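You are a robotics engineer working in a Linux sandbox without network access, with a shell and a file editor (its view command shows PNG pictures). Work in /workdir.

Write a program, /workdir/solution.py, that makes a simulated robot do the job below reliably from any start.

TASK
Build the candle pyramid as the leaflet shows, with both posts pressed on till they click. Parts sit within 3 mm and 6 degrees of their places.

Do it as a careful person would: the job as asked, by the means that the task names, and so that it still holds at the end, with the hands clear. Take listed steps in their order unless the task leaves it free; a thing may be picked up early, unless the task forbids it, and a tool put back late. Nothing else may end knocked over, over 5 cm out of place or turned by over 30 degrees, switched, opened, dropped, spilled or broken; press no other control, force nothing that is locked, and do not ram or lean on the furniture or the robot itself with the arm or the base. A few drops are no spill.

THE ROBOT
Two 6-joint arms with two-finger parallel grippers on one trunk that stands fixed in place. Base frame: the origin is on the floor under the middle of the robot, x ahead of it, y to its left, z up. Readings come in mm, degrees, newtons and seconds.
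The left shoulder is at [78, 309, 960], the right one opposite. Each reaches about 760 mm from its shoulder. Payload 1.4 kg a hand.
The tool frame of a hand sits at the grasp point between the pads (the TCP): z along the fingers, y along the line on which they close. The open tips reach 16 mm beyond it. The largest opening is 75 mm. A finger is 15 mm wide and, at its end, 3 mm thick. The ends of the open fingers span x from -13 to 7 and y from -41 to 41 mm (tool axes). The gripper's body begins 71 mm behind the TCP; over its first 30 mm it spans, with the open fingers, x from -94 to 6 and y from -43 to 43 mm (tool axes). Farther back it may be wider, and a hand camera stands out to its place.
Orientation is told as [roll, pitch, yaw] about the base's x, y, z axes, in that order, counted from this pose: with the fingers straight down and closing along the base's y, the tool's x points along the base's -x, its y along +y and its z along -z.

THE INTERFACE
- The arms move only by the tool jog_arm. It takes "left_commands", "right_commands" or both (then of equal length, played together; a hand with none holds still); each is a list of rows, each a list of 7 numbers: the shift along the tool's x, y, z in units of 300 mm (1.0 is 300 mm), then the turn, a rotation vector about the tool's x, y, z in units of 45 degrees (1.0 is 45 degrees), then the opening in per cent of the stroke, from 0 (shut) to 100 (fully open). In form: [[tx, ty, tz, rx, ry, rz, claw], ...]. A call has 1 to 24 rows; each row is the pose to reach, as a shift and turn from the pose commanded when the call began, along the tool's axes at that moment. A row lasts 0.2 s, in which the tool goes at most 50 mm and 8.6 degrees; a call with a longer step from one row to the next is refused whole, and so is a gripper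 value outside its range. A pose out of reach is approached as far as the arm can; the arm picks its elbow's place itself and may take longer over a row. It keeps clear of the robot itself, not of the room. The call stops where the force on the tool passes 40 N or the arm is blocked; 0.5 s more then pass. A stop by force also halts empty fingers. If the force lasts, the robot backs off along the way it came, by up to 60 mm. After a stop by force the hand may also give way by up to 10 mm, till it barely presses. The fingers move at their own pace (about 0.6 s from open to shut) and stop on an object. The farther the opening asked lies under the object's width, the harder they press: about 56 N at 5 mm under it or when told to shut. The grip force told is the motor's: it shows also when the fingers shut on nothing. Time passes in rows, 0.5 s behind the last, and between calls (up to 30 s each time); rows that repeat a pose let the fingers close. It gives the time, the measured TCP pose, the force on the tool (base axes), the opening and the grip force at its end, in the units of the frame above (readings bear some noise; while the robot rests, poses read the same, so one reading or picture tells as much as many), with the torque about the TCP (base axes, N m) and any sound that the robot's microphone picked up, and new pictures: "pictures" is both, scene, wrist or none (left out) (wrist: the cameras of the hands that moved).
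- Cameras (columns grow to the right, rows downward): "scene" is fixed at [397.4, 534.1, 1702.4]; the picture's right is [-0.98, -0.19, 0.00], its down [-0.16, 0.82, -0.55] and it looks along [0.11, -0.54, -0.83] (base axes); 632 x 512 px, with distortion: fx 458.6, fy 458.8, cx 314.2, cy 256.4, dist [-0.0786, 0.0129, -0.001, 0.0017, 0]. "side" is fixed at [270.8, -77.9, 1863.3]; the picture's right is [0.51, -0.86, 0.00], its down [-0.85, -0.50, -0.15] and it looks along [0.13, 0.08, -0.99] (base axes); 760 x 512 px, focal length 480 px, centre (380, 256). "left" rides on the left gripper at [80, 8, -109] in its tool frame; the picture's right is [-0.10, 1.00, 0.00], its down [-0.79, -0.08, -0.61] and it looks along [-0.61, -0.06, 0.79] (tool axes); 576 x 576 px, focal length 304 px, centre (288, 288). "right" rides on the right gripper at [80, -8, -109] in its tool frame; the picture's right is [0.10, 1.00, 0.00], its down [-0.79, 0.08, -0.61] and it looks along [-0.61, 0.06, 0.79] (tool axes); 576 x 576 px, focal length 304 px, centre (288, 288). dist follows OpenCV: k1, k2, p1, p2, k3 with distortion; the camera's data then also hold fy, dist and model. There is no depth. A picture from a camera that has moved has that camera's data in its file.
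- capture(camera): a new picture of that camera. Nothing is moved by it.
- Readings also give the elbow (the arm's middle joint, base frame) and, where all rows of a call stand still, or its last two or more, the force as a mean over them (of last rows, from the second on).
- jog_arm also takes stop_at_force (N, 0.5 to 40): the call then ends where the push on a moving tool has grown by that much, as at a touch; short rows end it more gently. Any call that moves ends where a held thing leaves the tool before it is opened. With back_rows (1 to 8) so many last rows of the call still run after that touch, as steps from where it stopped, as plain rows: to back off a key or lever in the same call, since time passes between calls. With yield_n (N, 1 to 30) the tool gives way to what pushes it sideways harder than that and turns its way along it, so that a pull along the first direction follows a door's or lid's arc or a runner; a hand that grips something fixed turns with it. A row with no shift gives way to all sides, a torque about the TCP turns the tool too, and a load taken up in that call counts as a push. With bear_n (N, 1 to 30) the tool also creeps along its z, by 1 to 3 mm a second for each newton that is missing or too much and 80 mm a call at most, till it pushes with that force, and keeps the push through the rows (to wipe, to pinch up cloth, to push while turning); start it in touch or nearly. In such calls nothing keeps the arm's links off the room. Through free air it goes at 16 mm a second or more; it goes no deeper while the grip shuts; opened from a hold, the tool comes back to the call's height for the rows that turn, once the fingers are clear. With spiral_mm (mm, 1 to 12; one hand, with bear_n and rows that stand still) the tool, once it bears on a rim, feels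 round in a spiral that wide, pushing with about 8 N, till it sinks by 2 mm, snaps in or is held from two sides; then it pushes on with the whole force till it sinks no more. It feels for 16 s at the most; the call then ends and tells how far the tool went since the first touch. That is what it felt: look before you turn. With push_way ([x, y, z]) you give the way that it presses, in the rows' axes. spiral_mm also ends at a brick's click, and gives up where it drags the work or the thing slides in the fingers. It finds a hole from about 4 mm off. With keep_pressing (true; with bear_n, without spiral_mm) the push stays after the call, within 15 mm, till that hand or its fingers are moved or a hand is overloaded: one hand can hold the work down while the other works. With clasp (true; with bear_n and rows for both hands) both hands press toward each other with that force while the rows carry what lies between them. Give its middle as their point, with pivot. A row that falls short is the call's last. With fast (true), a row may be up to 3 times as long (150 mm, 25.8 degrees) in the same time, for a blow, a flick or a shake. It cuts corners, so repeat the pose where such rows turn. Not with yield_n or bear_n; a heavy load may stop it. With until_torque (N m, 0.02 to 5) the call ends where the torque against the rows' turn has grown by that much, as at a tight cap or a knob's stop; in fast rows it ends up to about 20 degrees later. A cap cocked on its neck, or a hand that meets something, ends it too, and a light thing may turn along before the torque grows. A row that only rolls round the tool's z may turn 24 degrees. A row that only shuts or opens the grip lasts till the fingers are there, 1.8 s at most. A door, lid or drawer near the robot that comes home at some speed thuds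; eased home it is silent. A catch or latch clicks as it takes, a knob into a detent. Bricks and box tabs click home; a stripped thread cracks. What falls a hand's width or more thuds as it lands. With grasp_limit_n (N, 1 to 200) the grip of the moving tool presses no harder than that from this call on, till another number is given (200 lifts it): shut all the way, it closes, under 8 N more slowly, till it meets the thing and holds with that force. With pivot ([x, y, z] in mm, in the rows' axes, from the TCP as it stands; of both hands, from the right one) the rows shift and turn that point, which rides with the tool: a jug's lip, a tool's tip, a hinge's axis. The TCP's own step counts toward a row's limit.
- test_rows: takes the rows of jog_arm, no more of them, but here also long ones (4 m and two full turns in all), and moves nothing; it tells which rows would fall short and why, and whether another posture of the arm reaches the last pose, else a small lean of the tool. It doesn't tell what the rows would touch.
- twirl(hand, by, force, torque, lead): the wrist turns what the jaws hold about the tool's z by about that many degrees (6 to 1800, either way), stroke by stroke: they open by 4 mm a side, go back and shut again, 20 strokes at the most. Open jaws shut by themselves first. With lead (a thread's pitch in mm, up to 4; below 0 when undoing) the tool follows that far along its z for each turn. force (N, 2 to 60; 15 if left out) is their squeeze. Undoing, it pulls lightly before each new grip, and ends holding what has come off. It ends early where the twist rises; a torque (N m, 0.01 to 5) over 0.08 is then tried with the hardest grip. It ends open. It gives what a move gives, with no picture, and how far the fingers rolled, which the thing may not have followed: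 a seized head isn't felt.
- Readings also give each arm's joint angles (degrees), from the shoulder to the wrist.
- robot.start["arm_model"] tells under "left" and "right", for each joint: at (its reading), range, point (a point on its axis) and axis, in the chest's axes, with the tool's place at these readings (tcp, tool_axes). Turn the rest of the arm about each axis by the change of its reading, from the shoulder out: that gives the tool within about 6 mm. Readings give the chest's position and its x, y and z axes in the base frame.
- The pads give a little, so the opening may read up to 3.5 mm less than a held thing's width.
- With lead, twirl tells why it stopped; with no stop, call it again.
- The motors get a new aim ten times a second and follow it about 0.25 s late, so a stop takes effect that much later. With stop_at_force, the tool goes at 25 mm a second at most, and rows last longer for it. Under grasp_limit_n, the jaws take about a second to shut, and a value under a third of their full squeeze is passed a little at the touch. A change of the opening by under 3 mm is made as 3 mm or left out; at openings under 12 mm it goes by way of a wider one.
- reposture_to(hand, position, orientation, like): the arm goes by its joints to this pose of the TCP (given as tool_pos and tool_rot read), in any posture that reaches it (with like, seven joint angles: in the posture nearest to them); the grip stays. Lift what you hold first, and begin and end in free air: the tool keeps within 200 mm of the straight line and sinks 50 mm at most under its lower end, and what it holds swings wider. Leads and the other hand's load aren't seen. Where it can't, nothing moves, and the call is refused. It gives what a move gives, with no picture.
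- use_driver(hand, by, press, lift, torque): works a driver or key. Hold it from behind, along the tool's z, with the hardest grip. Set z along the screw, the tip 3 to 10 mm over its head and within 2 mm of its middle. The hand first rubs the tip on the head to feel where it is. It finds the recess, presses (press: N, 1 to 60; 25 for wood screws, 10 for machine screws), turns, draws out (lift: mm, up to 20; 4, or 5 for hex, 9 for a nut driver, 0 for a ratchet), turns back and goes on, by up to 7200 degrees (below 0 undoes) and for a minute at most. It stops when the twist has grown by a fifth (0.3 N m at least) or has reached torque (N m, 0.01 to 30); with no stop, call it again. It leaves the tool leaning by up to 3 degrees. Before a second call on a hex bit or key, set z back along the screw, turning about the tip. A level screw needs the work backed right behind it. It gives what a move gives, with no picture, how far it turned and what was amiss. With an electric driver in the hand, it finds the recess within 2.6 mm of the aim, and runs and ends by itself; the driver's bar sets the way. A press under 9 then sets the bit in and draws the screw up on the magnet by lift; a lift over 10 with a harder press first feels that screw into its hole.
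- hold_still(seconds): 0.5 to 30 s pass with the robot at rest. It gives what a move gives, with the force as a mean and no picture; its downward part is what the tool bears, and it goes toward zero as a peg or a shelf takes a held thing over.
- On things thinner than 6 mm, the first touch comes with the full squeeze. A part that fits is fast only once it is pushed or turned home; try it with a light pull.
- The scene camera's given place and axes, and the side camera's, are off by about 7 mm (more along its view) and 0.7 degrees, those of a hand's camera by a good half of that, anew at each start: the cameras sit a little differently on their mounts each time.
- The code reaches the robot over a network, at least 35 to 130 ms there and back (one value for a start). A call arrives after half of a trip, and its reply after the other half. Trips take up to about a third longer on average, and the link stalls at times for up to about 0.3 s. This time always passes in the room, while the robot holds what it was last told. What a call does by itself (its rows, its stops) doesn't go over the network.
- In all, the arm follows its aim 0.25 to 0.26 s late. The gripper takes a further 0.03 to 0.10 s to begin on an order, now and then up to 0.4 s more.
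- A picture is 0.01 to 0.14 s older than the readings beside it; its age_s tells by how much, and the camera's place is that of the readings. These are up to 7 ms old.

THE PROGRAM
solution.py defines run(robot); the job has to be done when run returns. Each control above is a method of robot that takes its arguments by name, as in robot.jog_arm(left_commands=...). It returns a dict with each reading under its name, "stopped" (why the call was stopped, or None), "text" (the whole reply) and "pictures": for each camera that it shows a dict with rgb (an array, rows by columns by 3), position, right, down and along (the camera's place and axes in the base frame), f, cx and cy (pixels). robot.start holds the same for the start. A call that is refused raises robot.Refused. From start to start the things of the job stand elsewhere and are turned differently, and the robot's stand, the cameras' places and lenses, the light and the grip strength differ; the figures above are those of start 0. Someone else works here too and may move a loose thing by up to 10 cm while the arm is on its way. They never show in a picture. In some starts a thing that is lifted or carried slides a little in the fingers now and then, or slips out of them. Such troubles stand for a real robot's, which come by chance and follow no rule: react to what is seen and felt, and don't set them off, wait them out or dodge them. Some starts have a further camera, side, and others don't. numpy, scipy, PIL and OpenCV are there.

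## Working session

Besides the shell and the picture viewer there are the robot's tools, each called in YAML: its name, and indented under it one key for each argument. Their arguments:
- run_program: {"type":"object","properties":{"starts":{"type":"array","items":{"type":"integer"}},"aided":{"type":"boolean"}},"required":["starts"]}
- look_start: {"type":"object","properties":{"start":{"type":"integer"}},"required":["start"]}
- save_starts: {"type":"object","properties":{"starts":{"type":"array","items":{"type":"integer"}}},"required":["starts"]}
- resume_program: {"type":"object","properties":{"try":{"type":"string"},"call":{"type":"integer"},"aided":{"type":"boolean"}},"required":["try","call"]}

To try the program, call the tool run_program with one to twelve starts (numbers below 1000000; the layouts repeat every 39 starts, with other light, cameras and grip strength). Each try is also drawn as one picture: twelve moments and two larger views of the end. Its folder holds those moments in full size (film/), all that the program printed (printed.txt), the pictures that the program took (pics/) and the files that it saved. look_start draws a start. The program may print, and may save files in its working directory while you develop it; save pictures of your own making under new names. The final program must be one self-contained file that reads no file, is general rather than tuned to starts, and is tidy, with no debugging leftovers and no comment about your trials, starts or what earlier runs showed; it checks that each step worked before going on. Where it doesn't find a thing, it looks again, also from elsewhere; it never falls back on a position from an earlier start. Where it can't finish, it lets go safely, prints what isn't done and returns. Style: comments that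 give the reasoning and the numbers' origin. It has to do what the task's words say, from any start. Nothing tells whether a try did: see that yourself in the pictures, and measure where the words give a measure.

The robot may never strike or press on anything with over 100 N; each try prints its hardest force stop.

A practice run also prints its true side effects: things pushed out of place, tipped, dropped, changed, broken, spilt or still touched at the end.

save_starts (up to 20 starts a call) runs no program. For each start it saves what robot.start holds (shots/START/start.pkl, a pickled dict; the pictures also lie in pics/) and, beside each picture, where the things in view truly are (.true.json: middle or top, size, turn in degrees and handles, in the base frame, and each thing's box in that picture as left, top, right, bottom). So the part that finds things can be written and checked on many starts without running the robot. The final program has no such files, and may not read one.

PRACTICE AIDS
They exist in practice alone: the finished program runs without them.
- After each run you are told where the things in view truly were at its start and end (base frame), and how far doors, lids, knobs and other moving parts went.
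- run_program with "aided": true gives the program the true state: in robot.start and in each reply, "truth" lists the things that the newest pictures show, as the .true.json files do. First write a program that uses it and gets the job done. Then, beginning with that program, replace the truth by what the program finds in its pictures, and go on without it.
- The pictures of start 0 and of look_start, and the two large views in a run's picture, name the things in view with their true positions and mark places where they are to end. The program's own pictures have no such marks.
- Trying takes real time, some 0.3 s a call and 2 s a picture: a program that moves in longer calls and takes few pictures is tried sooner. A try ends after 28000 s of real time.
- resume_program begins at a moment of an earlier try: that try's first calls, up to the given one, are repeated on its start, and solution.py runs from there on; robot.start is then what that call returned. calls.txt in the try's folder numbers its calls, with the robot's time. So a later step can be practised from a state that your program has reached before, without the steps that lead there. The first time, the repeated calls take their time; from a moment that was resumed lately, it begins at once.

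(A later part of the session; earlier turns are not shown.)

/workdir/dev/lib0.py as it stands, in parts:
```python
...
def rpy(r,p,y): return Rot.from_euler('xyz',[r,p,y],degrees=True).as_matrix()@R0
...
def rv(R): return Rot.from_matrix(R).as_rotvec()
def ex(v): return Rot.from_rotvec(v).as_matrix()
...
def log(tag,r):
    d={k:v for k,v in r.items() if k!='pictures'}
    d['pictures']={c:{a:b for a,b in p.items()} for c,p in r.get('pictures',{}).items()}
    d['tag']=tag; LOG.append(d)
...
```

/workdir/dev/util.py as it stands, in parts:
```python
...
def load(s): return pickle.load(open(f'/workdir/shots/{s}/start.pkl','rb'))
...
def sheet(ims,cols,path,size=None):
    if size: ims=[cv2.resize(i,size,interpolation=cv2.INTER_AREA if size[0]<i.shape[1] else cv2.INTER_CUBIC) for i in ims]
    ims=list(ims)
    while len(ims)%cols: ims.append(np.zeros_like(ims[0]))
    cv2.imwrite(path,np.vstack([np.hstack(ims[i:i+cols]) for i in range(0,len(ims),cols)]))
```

```bash
cd /workdir; ls runs/004_start5 runs/004_start5/pics | head -30; head -c 7500 runs/004_start5/printed.txt; head -5 runs/004_start5/calls.txt | cut -c1-300
```

```text
runs/004_start5:
calls.txt
film
film.png
log.pkl
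pics
printed.txt
solution.py

runs/004_start5/pics:
000_left.json
000_left.png
000_right.json
000_right.png
000_scene.json
000_scene.png
000_side.json
000_side.png
001_left.json
001_left.png
001_scene.json
001_scene.png
002_right.json
002_right.png
003_right.json
003_right.png
004_right.json
004_right.png
005_right.json
005_right.png
['Refused', 'start']
 t=1.8 left cmd [ 250.  400. 1000.] [0. 0. 0.] dp [ 6.  -0.3 -2.8] dR [ 0.1 -0.2  2.3] F [2.8, 1.6, 0.1] w 74.9 q [-22.9, -2.7, 0.0, 103.3, 79.2, 90.1, -20.6]
clock: 1.8
left_tool_pos: [256.0, 399.7, 997.2]
left_tool_rot: [0.1, -0.2, 2.3]
left_force: [2.8, 1.6, 0.1]
left_ft_torque: [-0.05, -0.08, 0.07]
left_width: 74.9
left_grasp_force: 0.0
left_joint angles: [-22.9, -2.7, 0.0, 103.3, 79.2, 90.1, -20.6]
left_elbow: [67.1, 303.0, 1223.8]
right_tool_pos: [306.1, -128.5, 967.3]
right_tool_rot: [0.5, 0.2, 0.7]
right_force: [-1.4, -0.4, -0.1]
right_ft_torque: [0.01, -0.01, -0.01]
right_width: 74.9
right_grasp_force: 0.2
right_joint angles: [30.4, 14.2, 0.0, 91.5, 74.2, 89.4, 29.7]
right_elbow: [133.0, -257.1, 1216.2]
left joints allow a turn about the tool's z of: [100.0, -150.0]
chest position: [0.1, 0.1, 960.0]
chest axes: [[1.0, 0.0, 0.0], [0.0, 1.0, 0.0], [0.0, 0.0, 1.0]]
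dict_keys(['stopped', 'text', 'clock', 'left_tool_pos', 'left_tool_rot', 'left_force', 'left_ft_torque', 'left_width', 'left_grasp_force', 'left_joint angles', 'left_elbow', 'right_tool_pos', 'right_tool_rot', 'right_force', 'right_ft_torque', 'right_width', 'right_grasp_force', 'right_joint angles', 'right_elbow', "left joints allow a turn about the tool's z of", 'chest position', 'chest axes', 'truth', 'pictures', 'cmd', 'hand'])
a t=3.1 right cmd [ 380. -100.  950.] [  0. -20.  -0.] dp [-6.  -1.4  7.9] dR [0.7 1.6 0.8] F [1.3, 0.2, 3.5] w 74.9 q [32.9, 15.1, 0.0, 91.9, 56.9, 99.1, 31.0]
leaf t=4.8 right cmd [ 560. -100.  960.] [  0. -50.  -0.] dp [-17.   -2.1  -6.2] dR [ 0.3  3.2 -0.1] F [-7.0, -4.9, -2.2] w 74.9 q [26.7, 26.8, 0.0, 86.6, 23.1, 109.0, 19.3]
leaf t=6.0 right cmd [560.   0. 960.] [  0. -50.  -0.] dp [1.2 3.5 7.6] dR [ 1.2 -1.1  1.7] F [-8.7, -6.0, -2.4] w 74.9 q [36.7, 41.0, 0.0, 63.1, 30.1, 115.8, 24.5]
leaf t=7.2 right cmd [560. 100. 960.] [  0. -50.  -0.] dp [  0.  -19.5   8. ] dR [ 1.5 -1.1  1.4] F [-3.0, -3.0, 0.7] w 74.9 q [43.2, 65.9, 0.0, 16.3, 54.5, 120.5, 30.2]
leaf t=8.0 right cmd [540. 100. 900.] [  0. -35.  -0.] dp [ 16.2 -24.2  65.5] dR [  0.8 -15.1   0.6] F [-2.3, -3.3, 0.8] w 74.9 q [43.2, 65.3, 0.0, 17.4, 55.6, 120.8, 30.8]
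leaf t=9.3 right cmd [540.   0. 900.] [  0. -35.  -0.] dp [ 15.4 -30.6  46. ] dR [ -1.3 -12.4  -1.4] F [7.2, 5.5, 2.8] w 74.9 q [34.3, 39.4, 0.0, 68.2, 31.4, 116.2, 25.4]
leaf t=10.4 right cmd [540. -80. 900.] [  0. -35.  -0.] dp [ 16.9 -33.6  43.6] dR [ -1.1 -12.1  -2.1] F [8.0, 2.3, 1.9] w 74.9 q [25.4, 29.4, 0.0, 85.2, 21.9, 110.3, 18.9]
base t=12.2 right cmd [400.  60. 950.] [-0.  0.  0.] dp [ 22.8 -25.8  22.7] dR [  2.  -18.3   1.1] F [-6.0, -6.0, -3.1] w 74.9 q [43.0, 52.4, 0.0, 29.4, 83.3, 100.7, 40.5]
base t=13.0 right cmd [530.  60. 850.] [0. 0. 0.] dp [-121.3  -32.4  121.3] dR [  0.4 -14.8   0.6] F [-7.9, -7.6, -4.1] w 74.9 q [43.1, 52.9, 0.0, 28.3, 87.6, 99.7, 41.5]
base t=14.1 right cmd [530.  60. 800.] [0. 0. 0.] dp [-112.1  -33.   108.9] dR [ -1.4 -12.7   0. ] F [8.2, 9.2, 2.9] w 74.9 q [42.3, 53.2, 0.0, 42.4, 75.8, 99.5, 41.5]
base closed t=15.9 right cmd [530.  60. 800.] [0. 0. 0.] dp [-110.4  -31.4  106.4] dR [ -1.  -13.1  -0. ] F [8.1, 8.3, 1.4] w 0.0 q [42.3, 53.1, 0.0, 43.1, 74.6, 99.5, 41.5]
base t=17.5 right cmd [450.  60. 800.] [  0. -30.   0.] dp [-115.5  -33.3   90.3] dR [ -1.8 -10.2   2.1] F [2.7, 6.3, -0.9] w 74.6 q [58.7, 22.6, 0.0, 102.2, 31.9, 123.7, 48.9]
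via t=19.2 right cmd [400. -60. 880.] [0. 0. 0.] dp [-115.9  -27.    77.5] dR [ -0.4 -16.3  -1.3] F [0.8, 0.7, -1.7] w 74.6 q [44.2, 4.4, 0.0, 104.2, 60.0, 101.6, 44.3]
tt t=20.6 right cmd [ 400. -163.  815.] [0. 0. 0.] dp [-112.6  -30.1   86.5] dR [ -1.4 -12.6  -1.7] F [4.0, 2.3, -0.1] w 74.6 q [25.2, -3.3, 0.0, 125.0, 47.5, 96.7, 26.3]
tt t=22.2 right cmd [ 373. -163.  815.] [  0. -30.   0.] dp [-113.6  -29.    78.1] dR [  0.1 -11.4   1.8] F [2.5, 0.5, 1.8] w 74.6 q [40.9, -32.2, 0.0, 153.3, 24.5, 114.7, 31.3]
singer t=23.2 right cmd [ 370. -250.  830.] [  0. -30.   0.] dp [-100.9   19.9   79.5] dR [  1.4 -16.1  -1.8] F [0.9, 2.6, 2.4] w 74.6 q [29.7, -43.2, 0.0, 156.3, 24.8, 110.9, 23.8]
singer t=24.1 right cmd [ 370. -250.  830.] [0. 0. 0.] dp [-110.    15.4   65.2] dR [ -0.  -41.1  -0.8] F [-3.6, -0.1, -4.5] w 74.6 q [28.1, -40.6, 0.0, 156.3, 26.8, 108.3, 22.6]
bar t=25.5 right cmd [ 500. -200.  830.] [0. 0. 0.] dp [-139.4   18.8  155.6] dR [  1.1 -42.6  -0.9] F [-1.9, -2.0, -3.1] w 74.6 q [27.7, -15.2, 0.0, 123.5, 32.3, 107.7, 22.3]
post t=27.6 right cmd [ 500. -180.  880.] [  0. -45.   0.] dp [-173.4   18.6  139.9] dR [  0.2 -39.4   0.7] F [3.5, 1.8, 2.4] w 74.6 q [52.3, -37.4, 0.0, 159.2, -22.8, 141.2, 7.0]
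spindle t=28.8 right cmd [ 500. -270.  900.] [  0. -45.   0.] dp [-183.1   10.9  157.6] dR [  1.8 -45.   -4.1] F [0.0, -0.3, 3.2] w 74.6 q [27.5, -66.1, 0.0, 161.9, -5.7, 120.5, 3.2]
spindle t=30.3 right cmd [ 560. -270.  970.] [  0. -20.   0.] dp [-237.5   16.7  168.8] dR [  0.1 -45.3  -0.3] F [-0.2, 1.2, -2.5] w 74.6 q [19.7, -40.3, 0.0, 115.7, 40.6, 107.9, 8.8]
post t=31.5 right cmd [ 600. -170.  960.] [0. 0. 0.] dp [-241.4   18.9  191.4] dR [  1.8 -43.9   1. ] F [0.5, -1.8, -3.1] w 74.6 q [33.7, -4.6, 0.0, 75.9, 69.1, 110.9, 25.0]
home t=33.7 right cmd [ 300. -300. 1000.] [0. 0. 0.] dp [-146.    51.1   23.9] dR [  1.7 -40.8   1.2] F [2.5, -0.6, 3.3] w 74.6 q [67.6, -53.4, 0.0, 126.0, 87.1, 126.2, 59.7]
cup t=35.5 left cmd [330. 230. 900.] [0. 0. 0.] dp [-12.7   6.1   0.9] dR [-0.3  1.8 -1.8] F [-5.3, 1.2, -2.0] w 74.9 q [11.9, 12.2, 0.0, 109.6, 59.9, 89.4, 10.2]
cup t=36.7 left cmd [330. 230. 805.] [0. 0. 0.] dp [-4.1  1.1  8.9] dR [-0.4  1.2 -0.3] F [1.0, 0.2, 1.6] w 74.9 q [12.2, 22.3, 0.0, 118.2, 40.6, 89.4, 11.9]
cup t=37.9 left cmd [340. 347. 800.] [0. 0. 0.] dp [-5.8 -5.2  2. ] dR [-0.3  0.3  2.1] F [-5.3, -0.2, -0.2] w 74.9 q [-7.9, 23.8, 0.0, 119.1, 37.4, 89.8, -5.7]
cup t=39.5 left cmd [330. 347. 800.] [  0. -30.   0.] dp [-12.4  -2.2  -6. ] dR [-0.2  4.2  0.7] F [3.6, -0.4, -1.9] w 74.9 q [-11.3, 3.5, 0.0, 150.4, 0.7, 85.3, -9.5]
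candle t=40.9 left cmd [400. 325. 850.] [  0. -35.   0.] dp [2.9 1.  0.2] dR [ 0.1 -1.6 -1. ] F [-4.5, 0.3, -0.5] w 74.9 q [-5.5, 3.6, 0.0, 137.8, 2.2, 86.2, -5.4]
via t=42.5 left cmd [450. 325. 900.] [-0.  0. -0.] dp [16.2  1.8  0.6] dR [-0.5 -5.3 -0.2] F [-5.5, -0.5, -0.3] w 74.9 q [-3.7, 36.7, 0.0, 73.3, 64.7, 89.1, -3.9]
fan t=43.7 left cmd [590. 325. 850.] [0. 0. 0.] dp [-38.9   5.5  22. ] dR [-0.2 -6.2 -0.4] F [-10.5, -0.5, -3.4] w 74.9 q [-3.4, 67.3, 0.0, 24.1, 82.5, 89.4, -3.8]
fan t=44.9 left cmd [570. 325. 870.] [  0. -20.   0.] dp [-76.8   1.8  14.9] dR [ 0.2  5.  -0.2] F [6.8, 0.5, 0.8] w 74.9 q [-3.4, 34.0, 0.0, 81.4, 49.7, 89.3, -3.6]
home t=47.1 left cmd [ 300.  325. 1000.] [-0.  0. -0.] dp [-49.9  -1.9  21.2] dR [-0.3 -2.9  0.4] F [2.0, -1.6, 3.3] w 74.9 q [-6.1, -9.8, 0.0, 103.7, 83.3, 89.4, -5.7]
1 1.8 s jog_arm
2 3.1 s jog_arm
3 4.8 s jog_arm
4 6.0 s jog_arm
5 7.2 s jog_arm
```

```bash
cd /workdir/dev; python3 - <<'E'
from util import *
from lib0 import *
L=pickle.load(open('../runs/004_start5/log.pkl','rb'))
M=L[0]['arm_model']
def fk(m,q):
    p=np.array(m['tcp']);R=np.array(m['tool_axes']).T
    for i in range(6,-1,-1):
        if i==2: continue
        a=np.array(m['axis'][i]);a/=np.linalg.norm(a)
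        E=ex(a*np.radians(q[i]-m['at'][i]));c=np.array(m['point'][i])
        p=c+E@(p-c);R=E@R
    return p+[0,0,960],R
np.set_printoptions(precision=2,suppress=True,linewidth=200)
for r in L[1::3]:
    h=r['hand'];p,R=fk(M[h],r[h+'_joint angles'])
    print(h,p-r[h+'_tool_pos'],np.degrees(rv(R@rpy(*r[h+'_tool_rot']).T)), r['chest position'])
# canonical model
for s in (0,5,17):
  M=load(s)['arm_model']
  for h in M:
    m=M[h]; q0=[0,0,0,90,0,90,0]
    print(s,h)
    for j in range(7):
        if j==2: continue
        c=np.array(m['point'][j]);ax=np.array(m['axis'][j])
        for i in range(j-1,-1,-1):
            if i==2: continue
            a=np.array(m['axis'][i]);a/=np.linalg.norm(a)
            E=ex(a*np.radians(q0[i]-m['at'][i]));o=np.array(m['point'][i]);c=o+E@(c-o);ax=E@ax
        print('  ',j,c,ax)
    p,R=fk(m,q0);print('  ',p,R.T.round(4).tolist())
for r in L[2:4]:
    for c,p in r['pictures'].items():
        R=rpy(*r[c+'_tool_rot']); print(R.T@(p['position']-r[c+'_tool_pos']), [ (R.T@p[k]).round(4).tolist() for k in('right','down','along')])
print(L[3]['truth'][:2])
E
```

```text
left [-0.31  0.05  0.01] [0.06 0.05 0.  ] [0.1, 0.1, 960.0]
right [ 0.25  0.42 -0.11] [0.02 0.01 0.05] [0.1, 0.1, 960.0]
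right [0.09 0.15 0.24] [0.03 0.05 0.01] [0.1, -0.0, 960.0]
right [ 0.15 -0.24  0.05] [-0.01  0.03  0.  ] [0.1, 0.1, 960.0]
right [-0.1  -0.08 -0.54] [-0.13 -0.   -0.05] [0.1, 0.1, 960.0]
right [0.1  0.27 0.28] [ 0.01 -0.04 -0.02] [0.1, 0.1, 960.0]
right [ 0.26 -0.03 -0.17] [ 0.02  0.04 -0.08] [0.1, 0.1, 960.0]
right [ 0.   -0.22  0.6 ] [-0.   -0.04  0.07] [0.1, 0.1, 960.0]
left [ 0.25 -0.16  0.19] [ 0.01 -0.02  0.11] [0.1, 0.1, 960.0]
left [0.21 0.16 0.12] [ 0.05 -0.   -0.  ] [0.1, 0.1, 960.0]
left [-0.19 -0.21  0.24] [ 0.01  0.07 -0.02] [0.1, 0.1, 960.0]
0 left
   0 [ 60.  300.  -40.9] [ 0.  0. -1.]
   1 [ 80.04 299.96  -0.  ] [-0.  1.  0.]
   3 [ 79.99 300.02 264.01] [-0.  1. -0.]
   4 [325.   300.03 323.99] [-0.  1.  0.]
   5 [398.98 300.01 363.54] [0. 0. 1.]
   6 [434.31 300.02 323.98] [-1. -0.  0.]
   [ 565.29  300.   1239.99] [[-0.0001, 0.0001, -1.0], [-0.0, 1.0, 0.0], [1.0, 0.0001, -0.0002]]
0 right
   0 [  60.  -300.   -40.9] [0. 0. 1.]
   1 [  80.02 -299.95    0.  ] [-0.  1.  0.]
   3 [  80.02 -299.97  264.05] [-0.  1.  0.]
   4 [ 325.   -300.01  324.02] [-0.  1.  0.]
   5 [ 399.06 -300.02  363.53] [-0. -0. -1.]
   6 [ 434.3  -299.98  324.01] [1. 0. 0.]
   [ 565.28 -299.97 1240.01] [[-0.0, -0.0, -1.0], [-0.0001, 1.0, -0.0001], [1.0, 0.0001, 0.0]]
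5 left
   0 [ 60.  300.  -40.9] [ 0.  0. -1.]
   1 [ 79.97 299.93   0.  ] [0. 1. 0.]
   3 [ 79.99 299.98 264.01] [ 0.  1. -0.]
   4 [325.06 299.94 324.  ] [ 0.  1. -0.]
   5 [399.03 300.02 363.47] [-0.  0.  1.]
   6 [434.36 299.98 323.98] [-1.  0. -0.]
   [ 565.33  299.94 1239.96] [[-0.0, -0.0001, -1.0], [0.0001, 1.0, -0.0001], [1.0, -0.0001, 0.0]]
5 right
   0 [  60.  -300.   -40.9] [0. 0. 1.]
   1 [  79.95 -300.      0.  ] [0. 1. 0.]
   3 [  79.99 -300.    264.02] [ 0.  1. -0.]
   4 [ 325.03 -299.96  324.02] [ 0.  1. -0.]
   5 [ 399.   -300.03  363.51] [-0.  0. -1.]
   6 [ 434.33 -300.04  323.98] [ 1. -0. -0.]
   [ 565.38 -299.99 1240.02] [[-0.0001, 0.0, -1.0], [0.0001, 1.0, 0.0001], [1.0, -0.0, -0.0001]]
17 left
   0 [ 60.  300.  -40.9] [ 0.  0. -1.]
   1 [ 79.97 299.99   0.  ] [0. 1. 0.]
   3 [ 80.03 299.97 264.03] [ 0.  1. -0.]
   4 [325.05 299.92 323.98] [0. 1. 0.]
   5 [399.   299.94 363.42] [ 0. -0.  1.]
   6 [434.35 299.95 323.97] [-1.  0.  0.]
   [ 565.3   299.95 1239.92] [[-0.0, 0.0001, -1.0], [0.0001, 1.0, 0.0001], [1.0, -0.0002, -0.0]]
17 right
   0 [  60.  -300.   -40.9] [0. 0. 1.]
   1 [  79.99 -299.99    0.  ] [-0.  1.  0.]
   3 [  79.97 -300.03  264.  ] [-0.  1. -0.]
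   4 [ 324.98 -299.98  323.97] [-0.  1. -0.]
   5 [ 398.99 -300.    363.51] [ 0.  0. -1.]
   6 [ 434.3  -299.97  323.97] [ 1. -0.  0.]
   [ 565.21 -299.95 1240.03] [[0.0, -0.0, -1.0], [0.0, 1.0, -0.0], [1.0, -0.0, 0.0001]]
[  80.44   -8.41 -108.99] [[0.097, 0.9953, 0.0019], [-0.7859, 0.0778, -0.6134], [-0.6106, 0.058, 0.7898]]
[  80.49   -8.28 -109.59] [[0.0973, 0.9952, 0.0017], [-0.7873, 0.0779, -0.6117], [-0.6088, 0.0582, 0.7912]]
[{'name': 'pyramid base', 'centre': [489.0, 61.0, 761.0], 'size': [216.0, 216.0, 42.0], 'yaw': 89.0, 'tilt': 0, 'foot_top_z': [740.0, 782.0]}, {'name': 'brass candle cup', 'centre': [391.0, 395.0, 762.0], 'size': [34.0, 34.0, 27.0], 'yaw': 155.0, 'tilt': 0, 'foot_top_z': [749.0, 776.0]}]
```

```bash
cd /workdir/dev; python3 - <<'E'
from util import *
fs=sorted(glob.glob('../runs/004_start5/pics/*.png'));print([f[-14:] for f in fs])
sheet([cv2.imread(f'../runs/004_start5/pics/{n}.png')[::-1,::-1] for n in ['003_right','004_right','007_right','008_right']],2,'../v/a.png',(800,800))
E
```

```text
['s/000_left.png', '/000_right.png', '/000_scene.png', 's/000_side.png', 's/001_left.png', '/001_scene.png', '/002_right.png', '/003_right.png', '/004_right.png', '/005_right.png', '/007_right.png', '/008_right.png', '/009_right.png', '/010_right.png', '/011_right.png', '/013_right.png', '/014_right.png', '/015_right.png', '/018_right.png', '/019_right.png', '/020_right.png', '/021_right.png', '/022_right.png', '/024_right.png', '/025_right.png', '/026_right.png', '/027_right.png', 's/030_left.png', 's/031_left.png', 's/033_left.png', 's/034_left.png', 's/035_left.png', 's/038_left.png', 's/039_left.png', 's/040_left.png', '/040_scene.png']
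```

View /workdir/v/a.png

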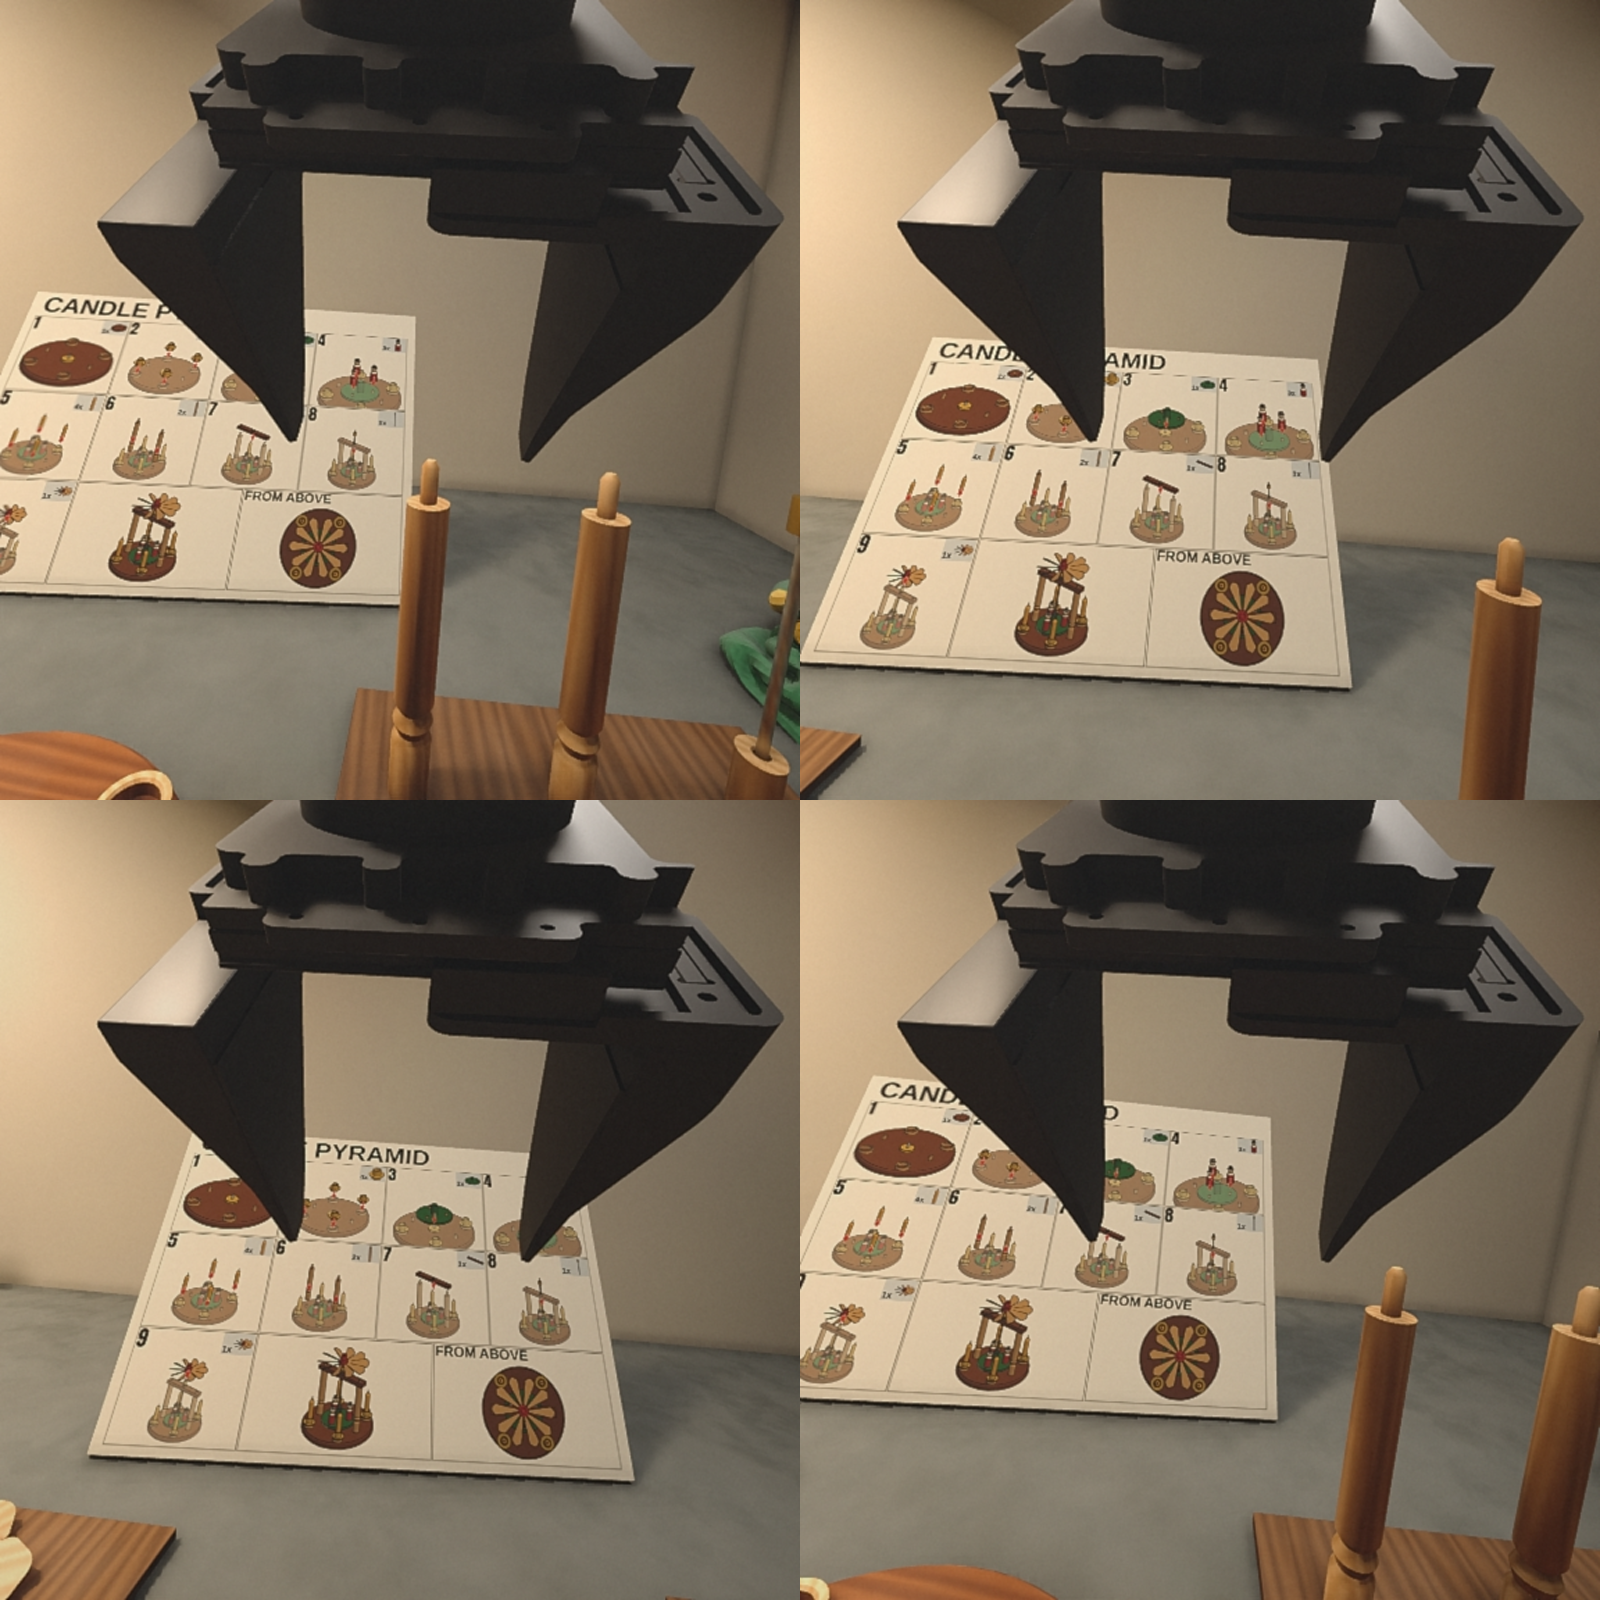

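```bash
cd /workdir; cat > dev/lib1.py <<'E'
import numpy as np, pickle
from scipy.spatial.transform import Rotation as Rot
R0=np.diag([-1.,1,-1])
def rpy(r,p,y): return Rot.from_euler('xyz',[r,p,y],degrees=True).as_matrix()@R0
def to_rpy(R): return Rot.from_matrix(R@R0).as_euler('xyz',degrees=True)
def rv(R): return Rot.from_matrix(R).as_rotvec()
def ex(v): return Rot.from_rotvec(v).as_matrix()
def Rx(a): a=np.radians(a);c,s=np.cos(a),np.sin(a);return np.array([[1,0,0],[0,c,-s],[0,s,c]])
def Ry(a): a=np.radians(a);c,s=np.cos(a),np.sin(a);return np.array([[c,0,s],[0,1,0],[-s,0,c]])
def Rz(a): a=np.radians(a);c,s=np.cos(a),np.sin(a);return np.array([[c,-s,0],[s,c,0],[0,0,1]])
np.set_printoptions(precision=1,suppress=True,linewidth=200)
T0=np.array([[0,0,1.],[0,1,0],[-1,0,0]])
LO=np.array([-148,-88,2,-88,2,-118.]);HI=np.array([173,118,175,88,178,118.])
def fk(h,q):
    s=1 if h=='left' else -1
    R=Rz(-s*q[0]);p=np.array([60,300.*s,960])+R@[20,0,0]
    R=R@Ry(q[1]);p=p+R@[0,0,264]
    R=R@Ry(q[2]-90);p=p+R@[245,0,60]
    R=R@Ry(q[3]);p=p+R@[74,0,0]
    R=R@Rz(s*(q[4]-90))@Rx(-s*q[5])@T0
    return p+R@[44,0,166.3],R
def ik(h,p,R):
    s=1 if h=='left' else -1
    W=np.array(p)-R@[44,0,166.3]-[60,300*s,960]
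    az=np.degrees(np.arctan2(W[1],W[0]));A=Rz(-az)@R@T0.T
    a=A[:,0];q5=np.degrees(np.arcsin(a[1]));ph=np.degrees(np.arctan2(-a[2],a[0]))
    B=(Ry(ph)@Rz(q5)).T@A;q6=np.degrees(np.arctan2(B[2,1],B[1,1]))
    r=np.hypot(W[0],W[1])-20-74*np.cos(np.radians(ph));z=W[2]+74*np.sin(np.radians(ph))
    l2=np.hypot(245,60);c=(r*r+z*z-264**2-l2**2)/(2*264*l2)
    if abs(c)>1: return None
    e=np.arccos(c);q2=np.degrees(np.arctan2(r,z)-np.arctan2(l2*np.sin(e),264+l2*np.cos(e)))
    q3=np.degrees(e+np.arctan2(60,245))
    q=np.array([-s*az,q2,q3,ph-(q2+q3-90),90+s*q5,-s*q6])
    return q if (q>=LO).all() and (q<=HI).all() else None
LOG=[]
def log(tag,r):
    d=dict(r); d['tag']=tag; LOG.append(d)
def dump(): pickle.dump(LOG,open('log.pkl','wb'))
def joints(r,h): return np.delete(np.array(r[h+'_joint angles']),2)
class Arm:
    def __init__(s,robot,h):
        s.robot,s.h=robot,h; s.r=robot.start
        s.p=np.array(s.r[h+'_tool_pos']); s.R=rpy(*s.r[h+'_tool_rot']); s.claw=100
    def meas(s): return np.array(s.r[s.h+'_tool_pos']), rpy(*s.r[s.h+'_tool_rot'])
    def q(s): return joints(s.r,s.h)
    def play(s,poses,tag='',quiet=False,**kw):
        for a,b in poses:
            if ik(s.h,a,b) is None: print('UNREACH',tag,a,to_rpy(b)); return
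        while poses:
            ch,poses=poses[:24],poses[24:]
            rows=[[*map(float,s.R.T@(a-s.p)/300),*map(float,np.degrees(rv(s.R.T@b))/45),float(s.claw)] for a,b in ch]
            k=dict(kw)
            if poses: k.pop('pictures',None)
            s.r=s.robot.jog_arm(**{s.h+'_commands':rows},**k)
            s.p,s.R=ch[-1]
            if s.r['stopped']: print('STOP',s.r['stopped']); break
        mp,mR=s.meas(); qc=ik(s.h,s.p,s.R)
        if not quiet: print(f"{tag} t={s.r['clock']} {s.h[0]} cmd",s.p,to_rpy(s.R),'dp',mp-s.p,'dq',s.q()-qc,'F',s.r[s.h+'_force'],'w',s.r[s.h+'_width'])
        s.r['cmd']=(s.p,s.R); s.r['hand']=s.h; s.r['qc']=qc
        log(tag,s.r)
        return s.r
    def go(s,p=None,R=None,claw=None,step=40,astep=7,hold=0,**kw):
        p=s.p if p is None else np.array(p,float); R=s.R if R is None else R
        if claw is not None: s.claw=claw
        n=int(max(1,np.ceil(np.linalg.norm(p-s.p)/step),np.ceil(np.degrees(np.linalg.norm(rv(s.R.T@R)))/astep)))
        p0,Ra=s.p,s.R; w=rv(Ra.T@R)
        return s.play([(p0+(p-p0)*k/n,Ra@ex(w*k/n)) for k in range(1,n+1)]+[(p,R)]*hold,**kw)
    def goq(s,q,n=1,hold=0,**kw):
        q0=ik(s.h,s.p,s.R); q=np.array(q,float)
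        while True:
            P=[fk(s.h,q0+(q-q0)*k/n) for k in range(0,n+1)]
            if all(np.linalg.norm(a[0]-b[0])<45 and np.degrees(np.linalg.norm(rv(a[1].T@b[1])))<8 for a,b in zip(P,P[1:])): break
            n+=1
        return s.play(P[1:]+[P[-1]]*hold,**kw)
E
cd dev; python3 - <<'E'
from lib1 import *
L=pickle.load(open('../runs/004_start5/log.pkl','rb'))
for r in L[1::4]:
    h=r['hand'];q=joints(r,h);p,R=fk(h,q)
    print(h,p-r[h+'_tool_pos'],np.degrees(rv(R@rpy(*r[h+'_tool_rot']).T)),ik(h,p,R)-q)
E
cd ..; cat dev/lib1.py > solution.py; cat >> solution.py <<'E'
def run(robot):
    L,R=Arm(robot,'left'),Arm(robot,'right')
    log('start',robot.start)
    for A,y in ((L,300),(R,-300)):
        q0=ik(A.h,[380,y,1000],rpy(0,-20,0))
        A.goq(q0,tag='init')
        for k in list(np.arange(1,13)*.75)+list(9-np.arange(1,25)*.75)+list(-9+np.arange(1,13)*.75):
            A.goq(q0+k*np.array([1,-.6,.6,1,1,1]),tag=f'st {k}')
        for i in range(2):
            A.r=robot.hold_still(seconds=2); print('hold',A.q()-q0, A.r[A.h+'_force'])
        for k in (10,0,-10,0):
            A.goq(q0+k*np.array([1,-.6,.6,1,1,1]),tag=f'big {k}')
            A.r=robot.hold_still(seconds=1); print('hold',A.q()-A.r.get('qc',ik(A.h,A.p,A.R)))
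        for k in (10,0,-10,0):
            A.goq(q0+k*np.array([1,-.6,.6,1,1,1]),n=12,tag=f'slow {k}')
    dump()
E
```

```text
left [-0.3  0.1 -0. ] [0.1 0.1 0. ] [-0.  0. -0.  0.  0. -0.]
right [ 0.1 -0.5  0.1] [ 0. -0. -0.] [ 0.  0.  0. -0.  0. -0.]
right [-0.2  0.1 -0.4] [-0.1  0.1 -0. ] [ 0. -0.  0. -0.  0.  0.]
right [-0.2 -0.1 -0.5] [-0.1 -0.  -0. ] [0. 0. 0. 0. 0. 0.]
right [-0.   0.2  0.1] [0. 0. 0.] [ 0. -0.  0.  0.  0.  0.]
right [ 0.1  0.1 -0. ] [ 0.1  0.  -0. ] [ 0.  0. -0.  0.  0. -0.]
left [ 0.3 -0.1  0.2] [ 0.  -0.   0.1] [ 0.  0. -0.  0.  0.  0.]
left [-0.2  0.1 -0.1] [-0.   0.  -0.1] [ 0. -0. -0.  0.  0.  0.]
left [ 0.1 -0.1 -0. ] [-0.   0.1 -0. ] [ 0. -0.  0. -0.  0.  0.]
```

run_program:
  starts: [0]
  aided: true

```text
start 0: the program ran to its end; ended at 133 s after 126 calls; force stops 0; side effects: none; picture: runs/005_start0/film.png
truly, at the start (base frame, mm): pyramid base middle [576.0, -29.0, 761.0], turned -90.0 degrees; brass candle cup middle [415.0, 330.0, 762.0], turned 87.0 degrees; pyramid candle middle [495.0, 315.0, 786.0], turned -90.0 degrees; brass candle cup middle [425.0, 255.0, 762.0], turned -90.0 degrees; pyramid candle middle [495.0, 255.0, 786.0], turned -90.0 degrees; brass candle cup middle [411.0, 6.0, 753.0], turned 128.0 degrees; pyramid candle middle [495.0, 195.0, 786.0], turned -90.0 degrees; brass candle cup middle [433.0, 91.0, 756.0], turned 3.0 degrees; pyramid candle middle [495.0, 135.0, 786.0], turned -90.0 degrees; turntable middle [452.0, -247.0, 769.0], turned -90.0 degrees; carol singer middle [558.0, -393.0, 775.0], turned 170.0 degrees; carol singer middle [392.0, -391.0, 775.0], turned -7.0 degrees; carol singer middle [448.0, -474.0, 749.0], turned 0.0 degrees; cross bar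 middle [565.0, -249.0, 758.0], turned -98.0 degrees; spindle middle [650.0, -386.0, 839.0], turned -90.0 degrees; fan wheel middle [620.0, 225.0, 768.0], turned -90.0 degrees
truly, at the end (base frame, mm): pyramid base middle [576.0, -29.0, 761.0], turned -90.0 degrees; brass candle cup middle [415.0, 330.0, 762.0], turned 87.0 degrees; pyramid candle middle [495.0, 315.0, 786.0], turned -90.0 degrees; brass candle cup middle [425.0, 255.0, 762.0], turned -90.0 degrees; pyramid candle middle [495.0, 255.0, 786.0], turned -90.0 degrees; brass candle cup middle [411.0, 6.0, 753.0], turned 128.0 degrees; pyramid candle middle [495.0, 195.0, 786.0], turned -90.0 degrees; brass candle cup middle [433.0, 91.0, 756.0], turned 3.0 degrees; pyramid candle middle [495.0, 135.0, 786.0], turned -90.0 degrees; turntable middle [452.0, -247.0, 769.0], turned -90.0 degrees; carol singer middle [558.0, -393.0, 775.0], turned 170.0 degrees; carol singer middle [392.0, -391.0, 775.0], turned -7.0 degrees; carol singer middle [448.0, -474.0, 749.0], turned 0.0 degrees; cross bar middle [565.0, -249.0, 758.0], turned -98.0 degrees; spindle middle [650.0, -386.0, 839.0], turned -90.0 degrees; fan wheel middle [620.0, 225.0, 768.0], turned -90.0 degrees
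 [ 8.3 -1.7 -0.6] dq [-0.3  1.3 -1.1 -0.7 -0.8 -0.7] F [6.6, -1.9, 2.9] w 75.0
st -4.5 t=100.6 r cmd [ 410.9 -318.  1003.6] [  2.4 -24.8   0.4] dp [ 8.7 -1.  -0.9] dq [-0.4  1.3 -1.  -0.9 -0.9 -0.8] F [6.9, -1.8, 4.0] w 75.0
st -3.75 t=101.4 r cmd [ 405.8 -314.6 1002.9] [  2.1 -23.9   0.3] dp [ 7.7 -2.  -0.3] dq [-0.4  1.  -0.9 -0.8 -0.8 -0.6] F [7.3, -2.1, 3.0] w 75.0
st -3.0 t=102.2 r cmd [ 400.7 -311.4 1002.2] [  1.7 -23.1   0.3] dp [ 7.9 -1.1 -0.6] dq [-0.3  1.1 -0.9 -0.9 -0.6 -0.7] F [6.9, -1.8, 2.7] w 75.0
st -2.25 t=102.9 r cmd [ 395.6 -308.4 1001.6] [  1.3 -22.3   0.2] dp [ 8.7 -1.2 -0.7] dq [-0.5  1.2 -1.  -0.9 -1.  -0.8] F [5.9, -0.6, 3.9] w 75.0
st -1.5 t=103.7 r cmd [ 390.4 -305.4 1001. ] [  0.9 -21.5   0.1] dp [ 8.2 -0.2 -1.1] dq [-0.4  1.2 -1.  -0.8 -1.  -0.8] F [6.1, -1.9, 2.7] w 75.0
st -0.75 t=104.4 r cmd [ 385.2 -302.7 1000.5] [  0.5 -20.8   0.1] dp [ 7.2 -0.7 -1.6] dq [-0.4  1.  -0.6 -1.  -1.  -0.6] F [5.6, -1.8, 2.0] w 75.0
st 0.0 t=105.2 r cmd [ 380. -300. 1000.] [  0. -20.   0.] dp [ 8.2 -0.9 -0.9] dq [-0.5  1.1 -0.8 -1.1 -1.  -0.8] F [6.2, -1.1, 1.9] w 75.0
hold [-0.5  1.1 -0.7 -0.6 -0.6 -0.6] [5.3, -0.5, 2.9]
hold [-0.4  1.  -0.7 -0.6 -0.6 -0.6] [5.4, -1.2, 1.3]
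big 10 t=111.3 r cmd [ 310.3 -277.6  997.2] [ -8.1 -11.6  -0.1] dp [11.6  1.3  1. ] dq [-1.3  0.8 -1.1 -1.8 -2.4 -2.6] F [2.7, 1.3, 1.7] w 75.0
hold [-1.   0.8 -0.8 -0.7 -0.7 -1.3]
big 0 t=113.9 r cmd [ 380. -300. 1000.] [  0. -20.   0.] dp [-10.1  -3.9  -1.5] dq [ 0.  -0.7  0.8  1.5  1.4  0.7] F [-6.0, 1.0, -3.5] w 75.0
hold [-0.2 -0.7  0.8  0.8  0.3 -0.1]
big -10 t=116.6 r cmd [ 446.5 -346.5 1009.9] [  4.1 -31.2   1.5] dp [-9.3 -4.7 -0.6] dq [-0.6 -0.5  0.1  1.9  0.9  0.3] F [-6.0, 1.9, -3.4] w 75.0
hold [-0.6 -0.5  0.1  1.5  0.4 -0.2]
big 0 t=119.1 r cmd [ 380. -300. 1000.] [  0. -20.   0.] dp [13.4  1.4  2.2] dq [-0.6  1.2 -1.4 -1.7 -2.3 -2.3] F [5.0, -0.1, 1.7] w 75.0
hold [-0.3  1.2 -1.4 -0.4 -0.6 -0.7]
slow 10 t=123.7 r cmd [ 310.3 -277.6  997.2] [ -8.1 -11.6  -0.1] dp [ 6.5  2.  -0.1] dq [-0.3  0.8 -0.8 -0.8 -0.9 -0.7] F [5.9, -0.8, 2.5] w 75.0
slow 0 t=126.7 r cmd [ 380. -300. 1000.] [  0. -20.   0.] dp [-9.2 -0.1 -1.5] dq [ 0.4 -0.7  0.8  1.3  0.9  0.7] F [-6.6, 0.9, -3.3] w 75.0
slow -10 t=129.7 r cmd [ 446.5 -346.5 1009.9] [  4.1 -31.2   1.5] dp [-10.2   2.4  -3. ] dq [ 0.5 -0.9  1.1  1.3  1.1  0.8] F [-5.8, 1.6, -2.9] w 75.0
slow 0 t=132.7 r cmd [ 380. -300. 1000.] [  0. -20.   0.] dp [ 7.8 -0.2 -1.5] dq [-0.4  1.  -0.6 -1.2 -0.9 -1. ] F [6.2, -0.8, 2.5] w 75.0
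```

```bash
cd /workdir; sed -n 1,63p runs/005_start0/printed.txt | sed 's/ t=.*dp/ dp/; s/w 7.*//' | awk 'NR<22 || NR%3==0 || NR>48'; echo; sed -n 64,82p runs/005_start0/printed.txt | sed 's/ t=.*dp/ dp/; s/w 7.*//'
```

```text
init dp [-5.1  3.3 -4.4] dq [-0.3  0.8 -0.2  1.5  0.  -2. ] F [6.6, -0.5, 3.4] 
st 0.75 dp [ 1.7  0.9 -3.2] dq [-0.4  0.5  0.1 -0.4 -0.8 -0.5] F [5.6, 3.0, 2.7] 
st 1.5 dp [ 6.2 -0.4 -1.9] dq [-0.3  0.7 -0.2 -1.2 -0.8 -0.5] F [6.6, 0.4, 2.2] 
st 2.25 dp [ 6.8 -0.1 -1.3] dq [-0.6  0.9 -0.5 -0.9 -1.  -0.5] F [6.3, 1.5, 1.9] 
st 3.0 dp [ 7.4 -0.8 -1.9] dq [-0.3  1.  -0.5 -1.1 -0.9 -0.7] F [6.0, 1.2, 2.5] 
st 3.75 dp [ 7.8 -1.  -1.3] dq [-0.3  0.9 -0.4 -1.2 -0.8 -0.6] F [5.9, 1.3, 4.1] 
st 4.5 dp [ 8.  -0.2 -1.2] dq [-0.4  1.2 -0.9 -0.8 -0.8 -0.6] F [6.3, 1.0, 2.6] 
st 5.25 dp [ 6.8  0.9 -1.5] dq [-0.9  0.7 -0.4 -1.1 -1.2 -0.8] F [5.5, 0.8, 2.0] 
st 6.0 dp [ 5.7  0.3 -1.7] dq [-0.6  0.6 -0.1 -1.2 -1.  -0.9] F [5.5, 1.6, 2.6] 
st 6.75 dp [ 7.3 -0.8 -1.6] dq [-0.6  0.9 -0.5 -1.  -1.  -0.7] F [5.6, 0.3, 2.6] 
st 7.5 dp [ 7.1 -0.6 -1.9] dq [-0.5  0.8 -0.3 -1.3 -0.9 -0.5] F [5.6, 0.6, 2.4] 
st 8.25 dp [ 7.4 -1.  -2. ] dq [-0.6  1.1 -0.7 -0.8 -1.2 -0.9] F [5.6, 0.0, 2.8] 
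st 9.0 dp [ 7.4 -1.4 -1.2] dq [-0.5  1.2 -0.9 -0.9 -1.1 -0.6] F [6.1, 0.9, 2.4] 
st 8.25 dp [ 1.  -1.3 -1.2] dq [ 0.   0.6 -0.3  0.1 -0.2  0.2] F [2.9, -0.4, 1.4] 
st 7.5 dp [-2.8 -1.3 -1.3] dq [0.6 0.2 0.1 0.6 0.4 0.5] F [1.2, -1.8, 0.2] 
st 6.75 dp [-5.4 -0.4 -1.5] dq [ 0.7 -0.3  0.6  0.8  1.   0.8] F [-2.2, -0.9, -0.9] 
st 6.0 dp [-7.7 -0.1 -1.7] dq [ 0.7 -0.6  1.   0.8  1.1  0.7] F [-4.0, -0.9, -3.2] 
st 5.25 dp [-9.1  0.5 -2.6] dq [ 0.4 -0.7  1.2  1.   1.   0.7] F [-7.1, -0.4, -4.4] 
st 4.5 dp [-9.3  0.6 -2.5] dq [ 0.4 -0.9  1.4  0.7  0.8  0.7] F [-6.3, -1.4, -4.1] 
st 3.75 dp [-8.9 -0.2 -2. ] dq [ 0.5 -0.9  1.3  0.8  0.8  0.6] F [-6.4, -1.0, -4.2] 
st 3.0 dp [-8.4 -0.3 -2.6] dq [ 0.5 -0.8  1.3  0.7  0.8  0.6] F [-5.6, -1.2, -3.7] 
st 0.75 dp [-8.3 -1.  -1.6] dq [ 0.7 -0.8  1.   1.   1.   0.7] F [-5.5, -0.6, -4.0] 
st -1.5 dp [-9.9 -0.4 -3.1] dq [ 0.4 -1.   1.6  0.8  0.9  0.8] F [-6.6, -2.0, -3.8] 
st -3.75 dp [-10.7  -0.7  -2.7] dq [ 0.4 -1.2  1.6  0.9  0.8  0.5] F [-6.5, -1.0, -4.1] 
st -6.0 dp [-9.5 -1.7 -1.8] dq [ 0.5 -0.8  0.9  1.3  1.   0.8] F [-6.0, -2.0, -3.7] 
st -8.25 dp [-8.  -2.3 -2.3] dq [ 0.7 -0.7  0.8  1.2  1.2  0.9] F [-6.6, -1.4, -3.1] 
st -7.5 dp [ 1.8  3.2 -0.5] dq [-0.6 -0.   0.3 -0.8 -0.5 -0.7] F [-0.4, 0.9, -0.1] 
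st -5.25 dp [ 8.   2.5 -1.8] dq [-0.5  1.2 -0.7 -1.  -0.8 -0.8] F [4.9, 2.4, 2.6] 
st -3.0 dp [ 8.3  2.8 -1.4] dq [-0.7  1.1 -0.7 -1.2 -1.  -1. ] F [6.6, 2.3, 2.6] 
st -0.75 dp [ 8.5  1.9 -1.5] dq [-0.6  1.2 -0.8 -1.  -1.  -0.8] F [6.0, 1.6, 3.6] 
st 0.0 dp [ 8.8  1.3 -0.9] dq [-0.6  1.3 -1.  -1.  -1.  -0.8] F [7.3, 1.3, 3.3] 
hold [-0.5  1.3 -0.9 -0.7 -0.7 -0.6] [6.3, 0.6, 3.2]
hold [-0.5  1.2 -0.9 -0.7 -0.7 -0.6] [5.8, 0.9, 3.4]
big 10 dp [12.9 -4.6  1.4] dq [-0.7  1.1 -1.5 -1.7 -2.4 -2. ] F [4.6, -0.1, 3.3] 
hold [-0.6  1.  -1.2 -0.4 -0.8 -0.4]
big 0 dp [-13.1   2.2  -2.8] dq [ 0.6 -0.8  1.2  1.8  2.3  1.8] F [-4.8, 0.6, -3.4] 
hold [ 0.4 -0.6  0.9  0.9  0.8  0.4]
big -10 dp [-14.3  -2.9  -6.6] dq [ 1.  -1.1  1.9  1.5  2.6  2.2] F [-6.5, -1.7, -3.6] 
hold [ 0.8 -0.9  1.5  0.4  1.1  0.9]
big 0 dp [11.8 -5.3  1.3] dq [ 0.1  0.9 -0.8 -2.  -2.  -1.4] F [4.5, 0.2, 3.0] 
hold [ 0.3  0.7 -0.5 -0.8 -0.4  0.1]
slow 10 dp [ 5.5 -1.3 -0.6] dq [-0.5  0.4 -0.3 -1.1 -1.2 -0.8] F [5.0, 0.6, 3.0] 
slow 0 dp [-10.7   1.9  -3. ] dq [ 0.1 -1.2  1.7  0.7  1.   0.4] F [-5.8, -1.4, -4.5] 
slow -10 dp [-9.  -1.2 -3.7] dq [ 0.3 -0.7  1.   1.1  1.   0.6] F [-5.4, -2.8, -3.8] 
slow 0 dp [ 6.7  1.  -1.8] dq [-0.5  0.7 -0.2 -1.3 -0.9 -0.8] F [5.5, 1.4, 2.9] 

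init dp [ -8.7  -1.4 -15.6] dq [-0.1  1.3  1.7  0.6 -0.1 -2. ] F [-0.3, -0.1, -2.6] 
st 0.75 dp [ -1.4   0.4 -11.3] dq [-0.1  1.   1.3 -0.7 -0.7 -0.5] F [0.8, -1.3, -2.0] 
st 1.5 dp [ 3.4  0.5 -6.6] dq [-0.2  0.7  0.8 -1.5 -0.8 -0.6] F [2.7, -1.8, -0.5] 
st 2.25 dp [ 5.5  0.5 -4.9] dq [-0.3  0.8  0.4 -1.4 -0.8 -0.6] F [3.3, -1.2, 0.6] 
st 3.0 dp [ 5.5  0.  -3.6] dq [-0.5  1.  -0.1 -1.  -1.  -0.7] F [3.3, -1.2, 0.9] 
st 3.75 dp [ 7.6  0.5 -0.7] dq [-0.5  0.8 -0.5 -1.1 -1.  -0.8] F [6.6, -0.7, 3.2] 
st 4.5 dp [ 7.4  2.1 -1. ] dq [-0.1  1.  -0.8 -0.9 -0.8 -0.6] F [5.7, -0.2, 3.6] 
st 5.25 dp [ 6.8  1.5 -0.1] dq [-0.2  0.7 -0.6 -0.8 -0.7 -0.6] F [5.4, -0.5, 1.9] 
st 6.0 dp [ 7.4  1.9 -0.6] dq [-0.1  1.  -0.8 -0.9 -0.8 -0.7] F [6.3, -0.6, 3.7] 
st 6.75 dp [7.7 2.5 0.1] dq [-0.1  1.2 -1.1 -0.6 -0.8 -0.7] F [5.9, -0.7, 2.4] 
st 7.5 dp [ 7.1  1.9 -0.1] dq [-0.2  0.9 -0.8 -0.9 -0.9 -0.7] F [5.5, -0.5, 3.5] 
st 8.25 dp [ 7.3  1.9 -0.9] dq [-0.3  1.  -0.8 -0.8 -0.8 -0.8] F [4.8, -1.4, 2.1] 
st 9.0 dp [ 8.   2.1 -0.3] dq [-0.3  1.1 -1.  -0.8 -1.  -0.7] F [6.6, -0.3, 2.7] 
st 8.25 dp [ 1.5  1.5 -1.4] dq [ 0.1  0.5 -0.2 -0.  -0.   0.2] F [1.3, 1.8, -0.2] 
st 7.5 dp [-3.4  0.4 -1.2] dq [0.4 0.1 0.2 0.6 0.6 0.8] F [-2.9, 1.0, -0.8] 
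st 6.75 dp [-6.2 -0.8 -1.8] dq [ 0.2 -0.3  0.7  0.9  0.5  0.7] F [-2.7, 0.6, -2.2] 
st 6.0 dp [-8.1 -0.3 -1.1] dq [ 0.5 -0.5  0.7  1.2  0.8  0.7] F [-5.6, 0.6, -3.3] 
st 5.25 dp [-9.2 -0.6 -2.6] dq [ 0.4 -0.5  1.   1.2  0.8  0.6] F [-5.2, 0.1, -3.3] 
st 4.5 dp [-9.2  0.5 -2.4] dq [ 0.7 -0.7  1.1  1.   1.   0.9] F [-6.0, -0.1, -3.8] 
```

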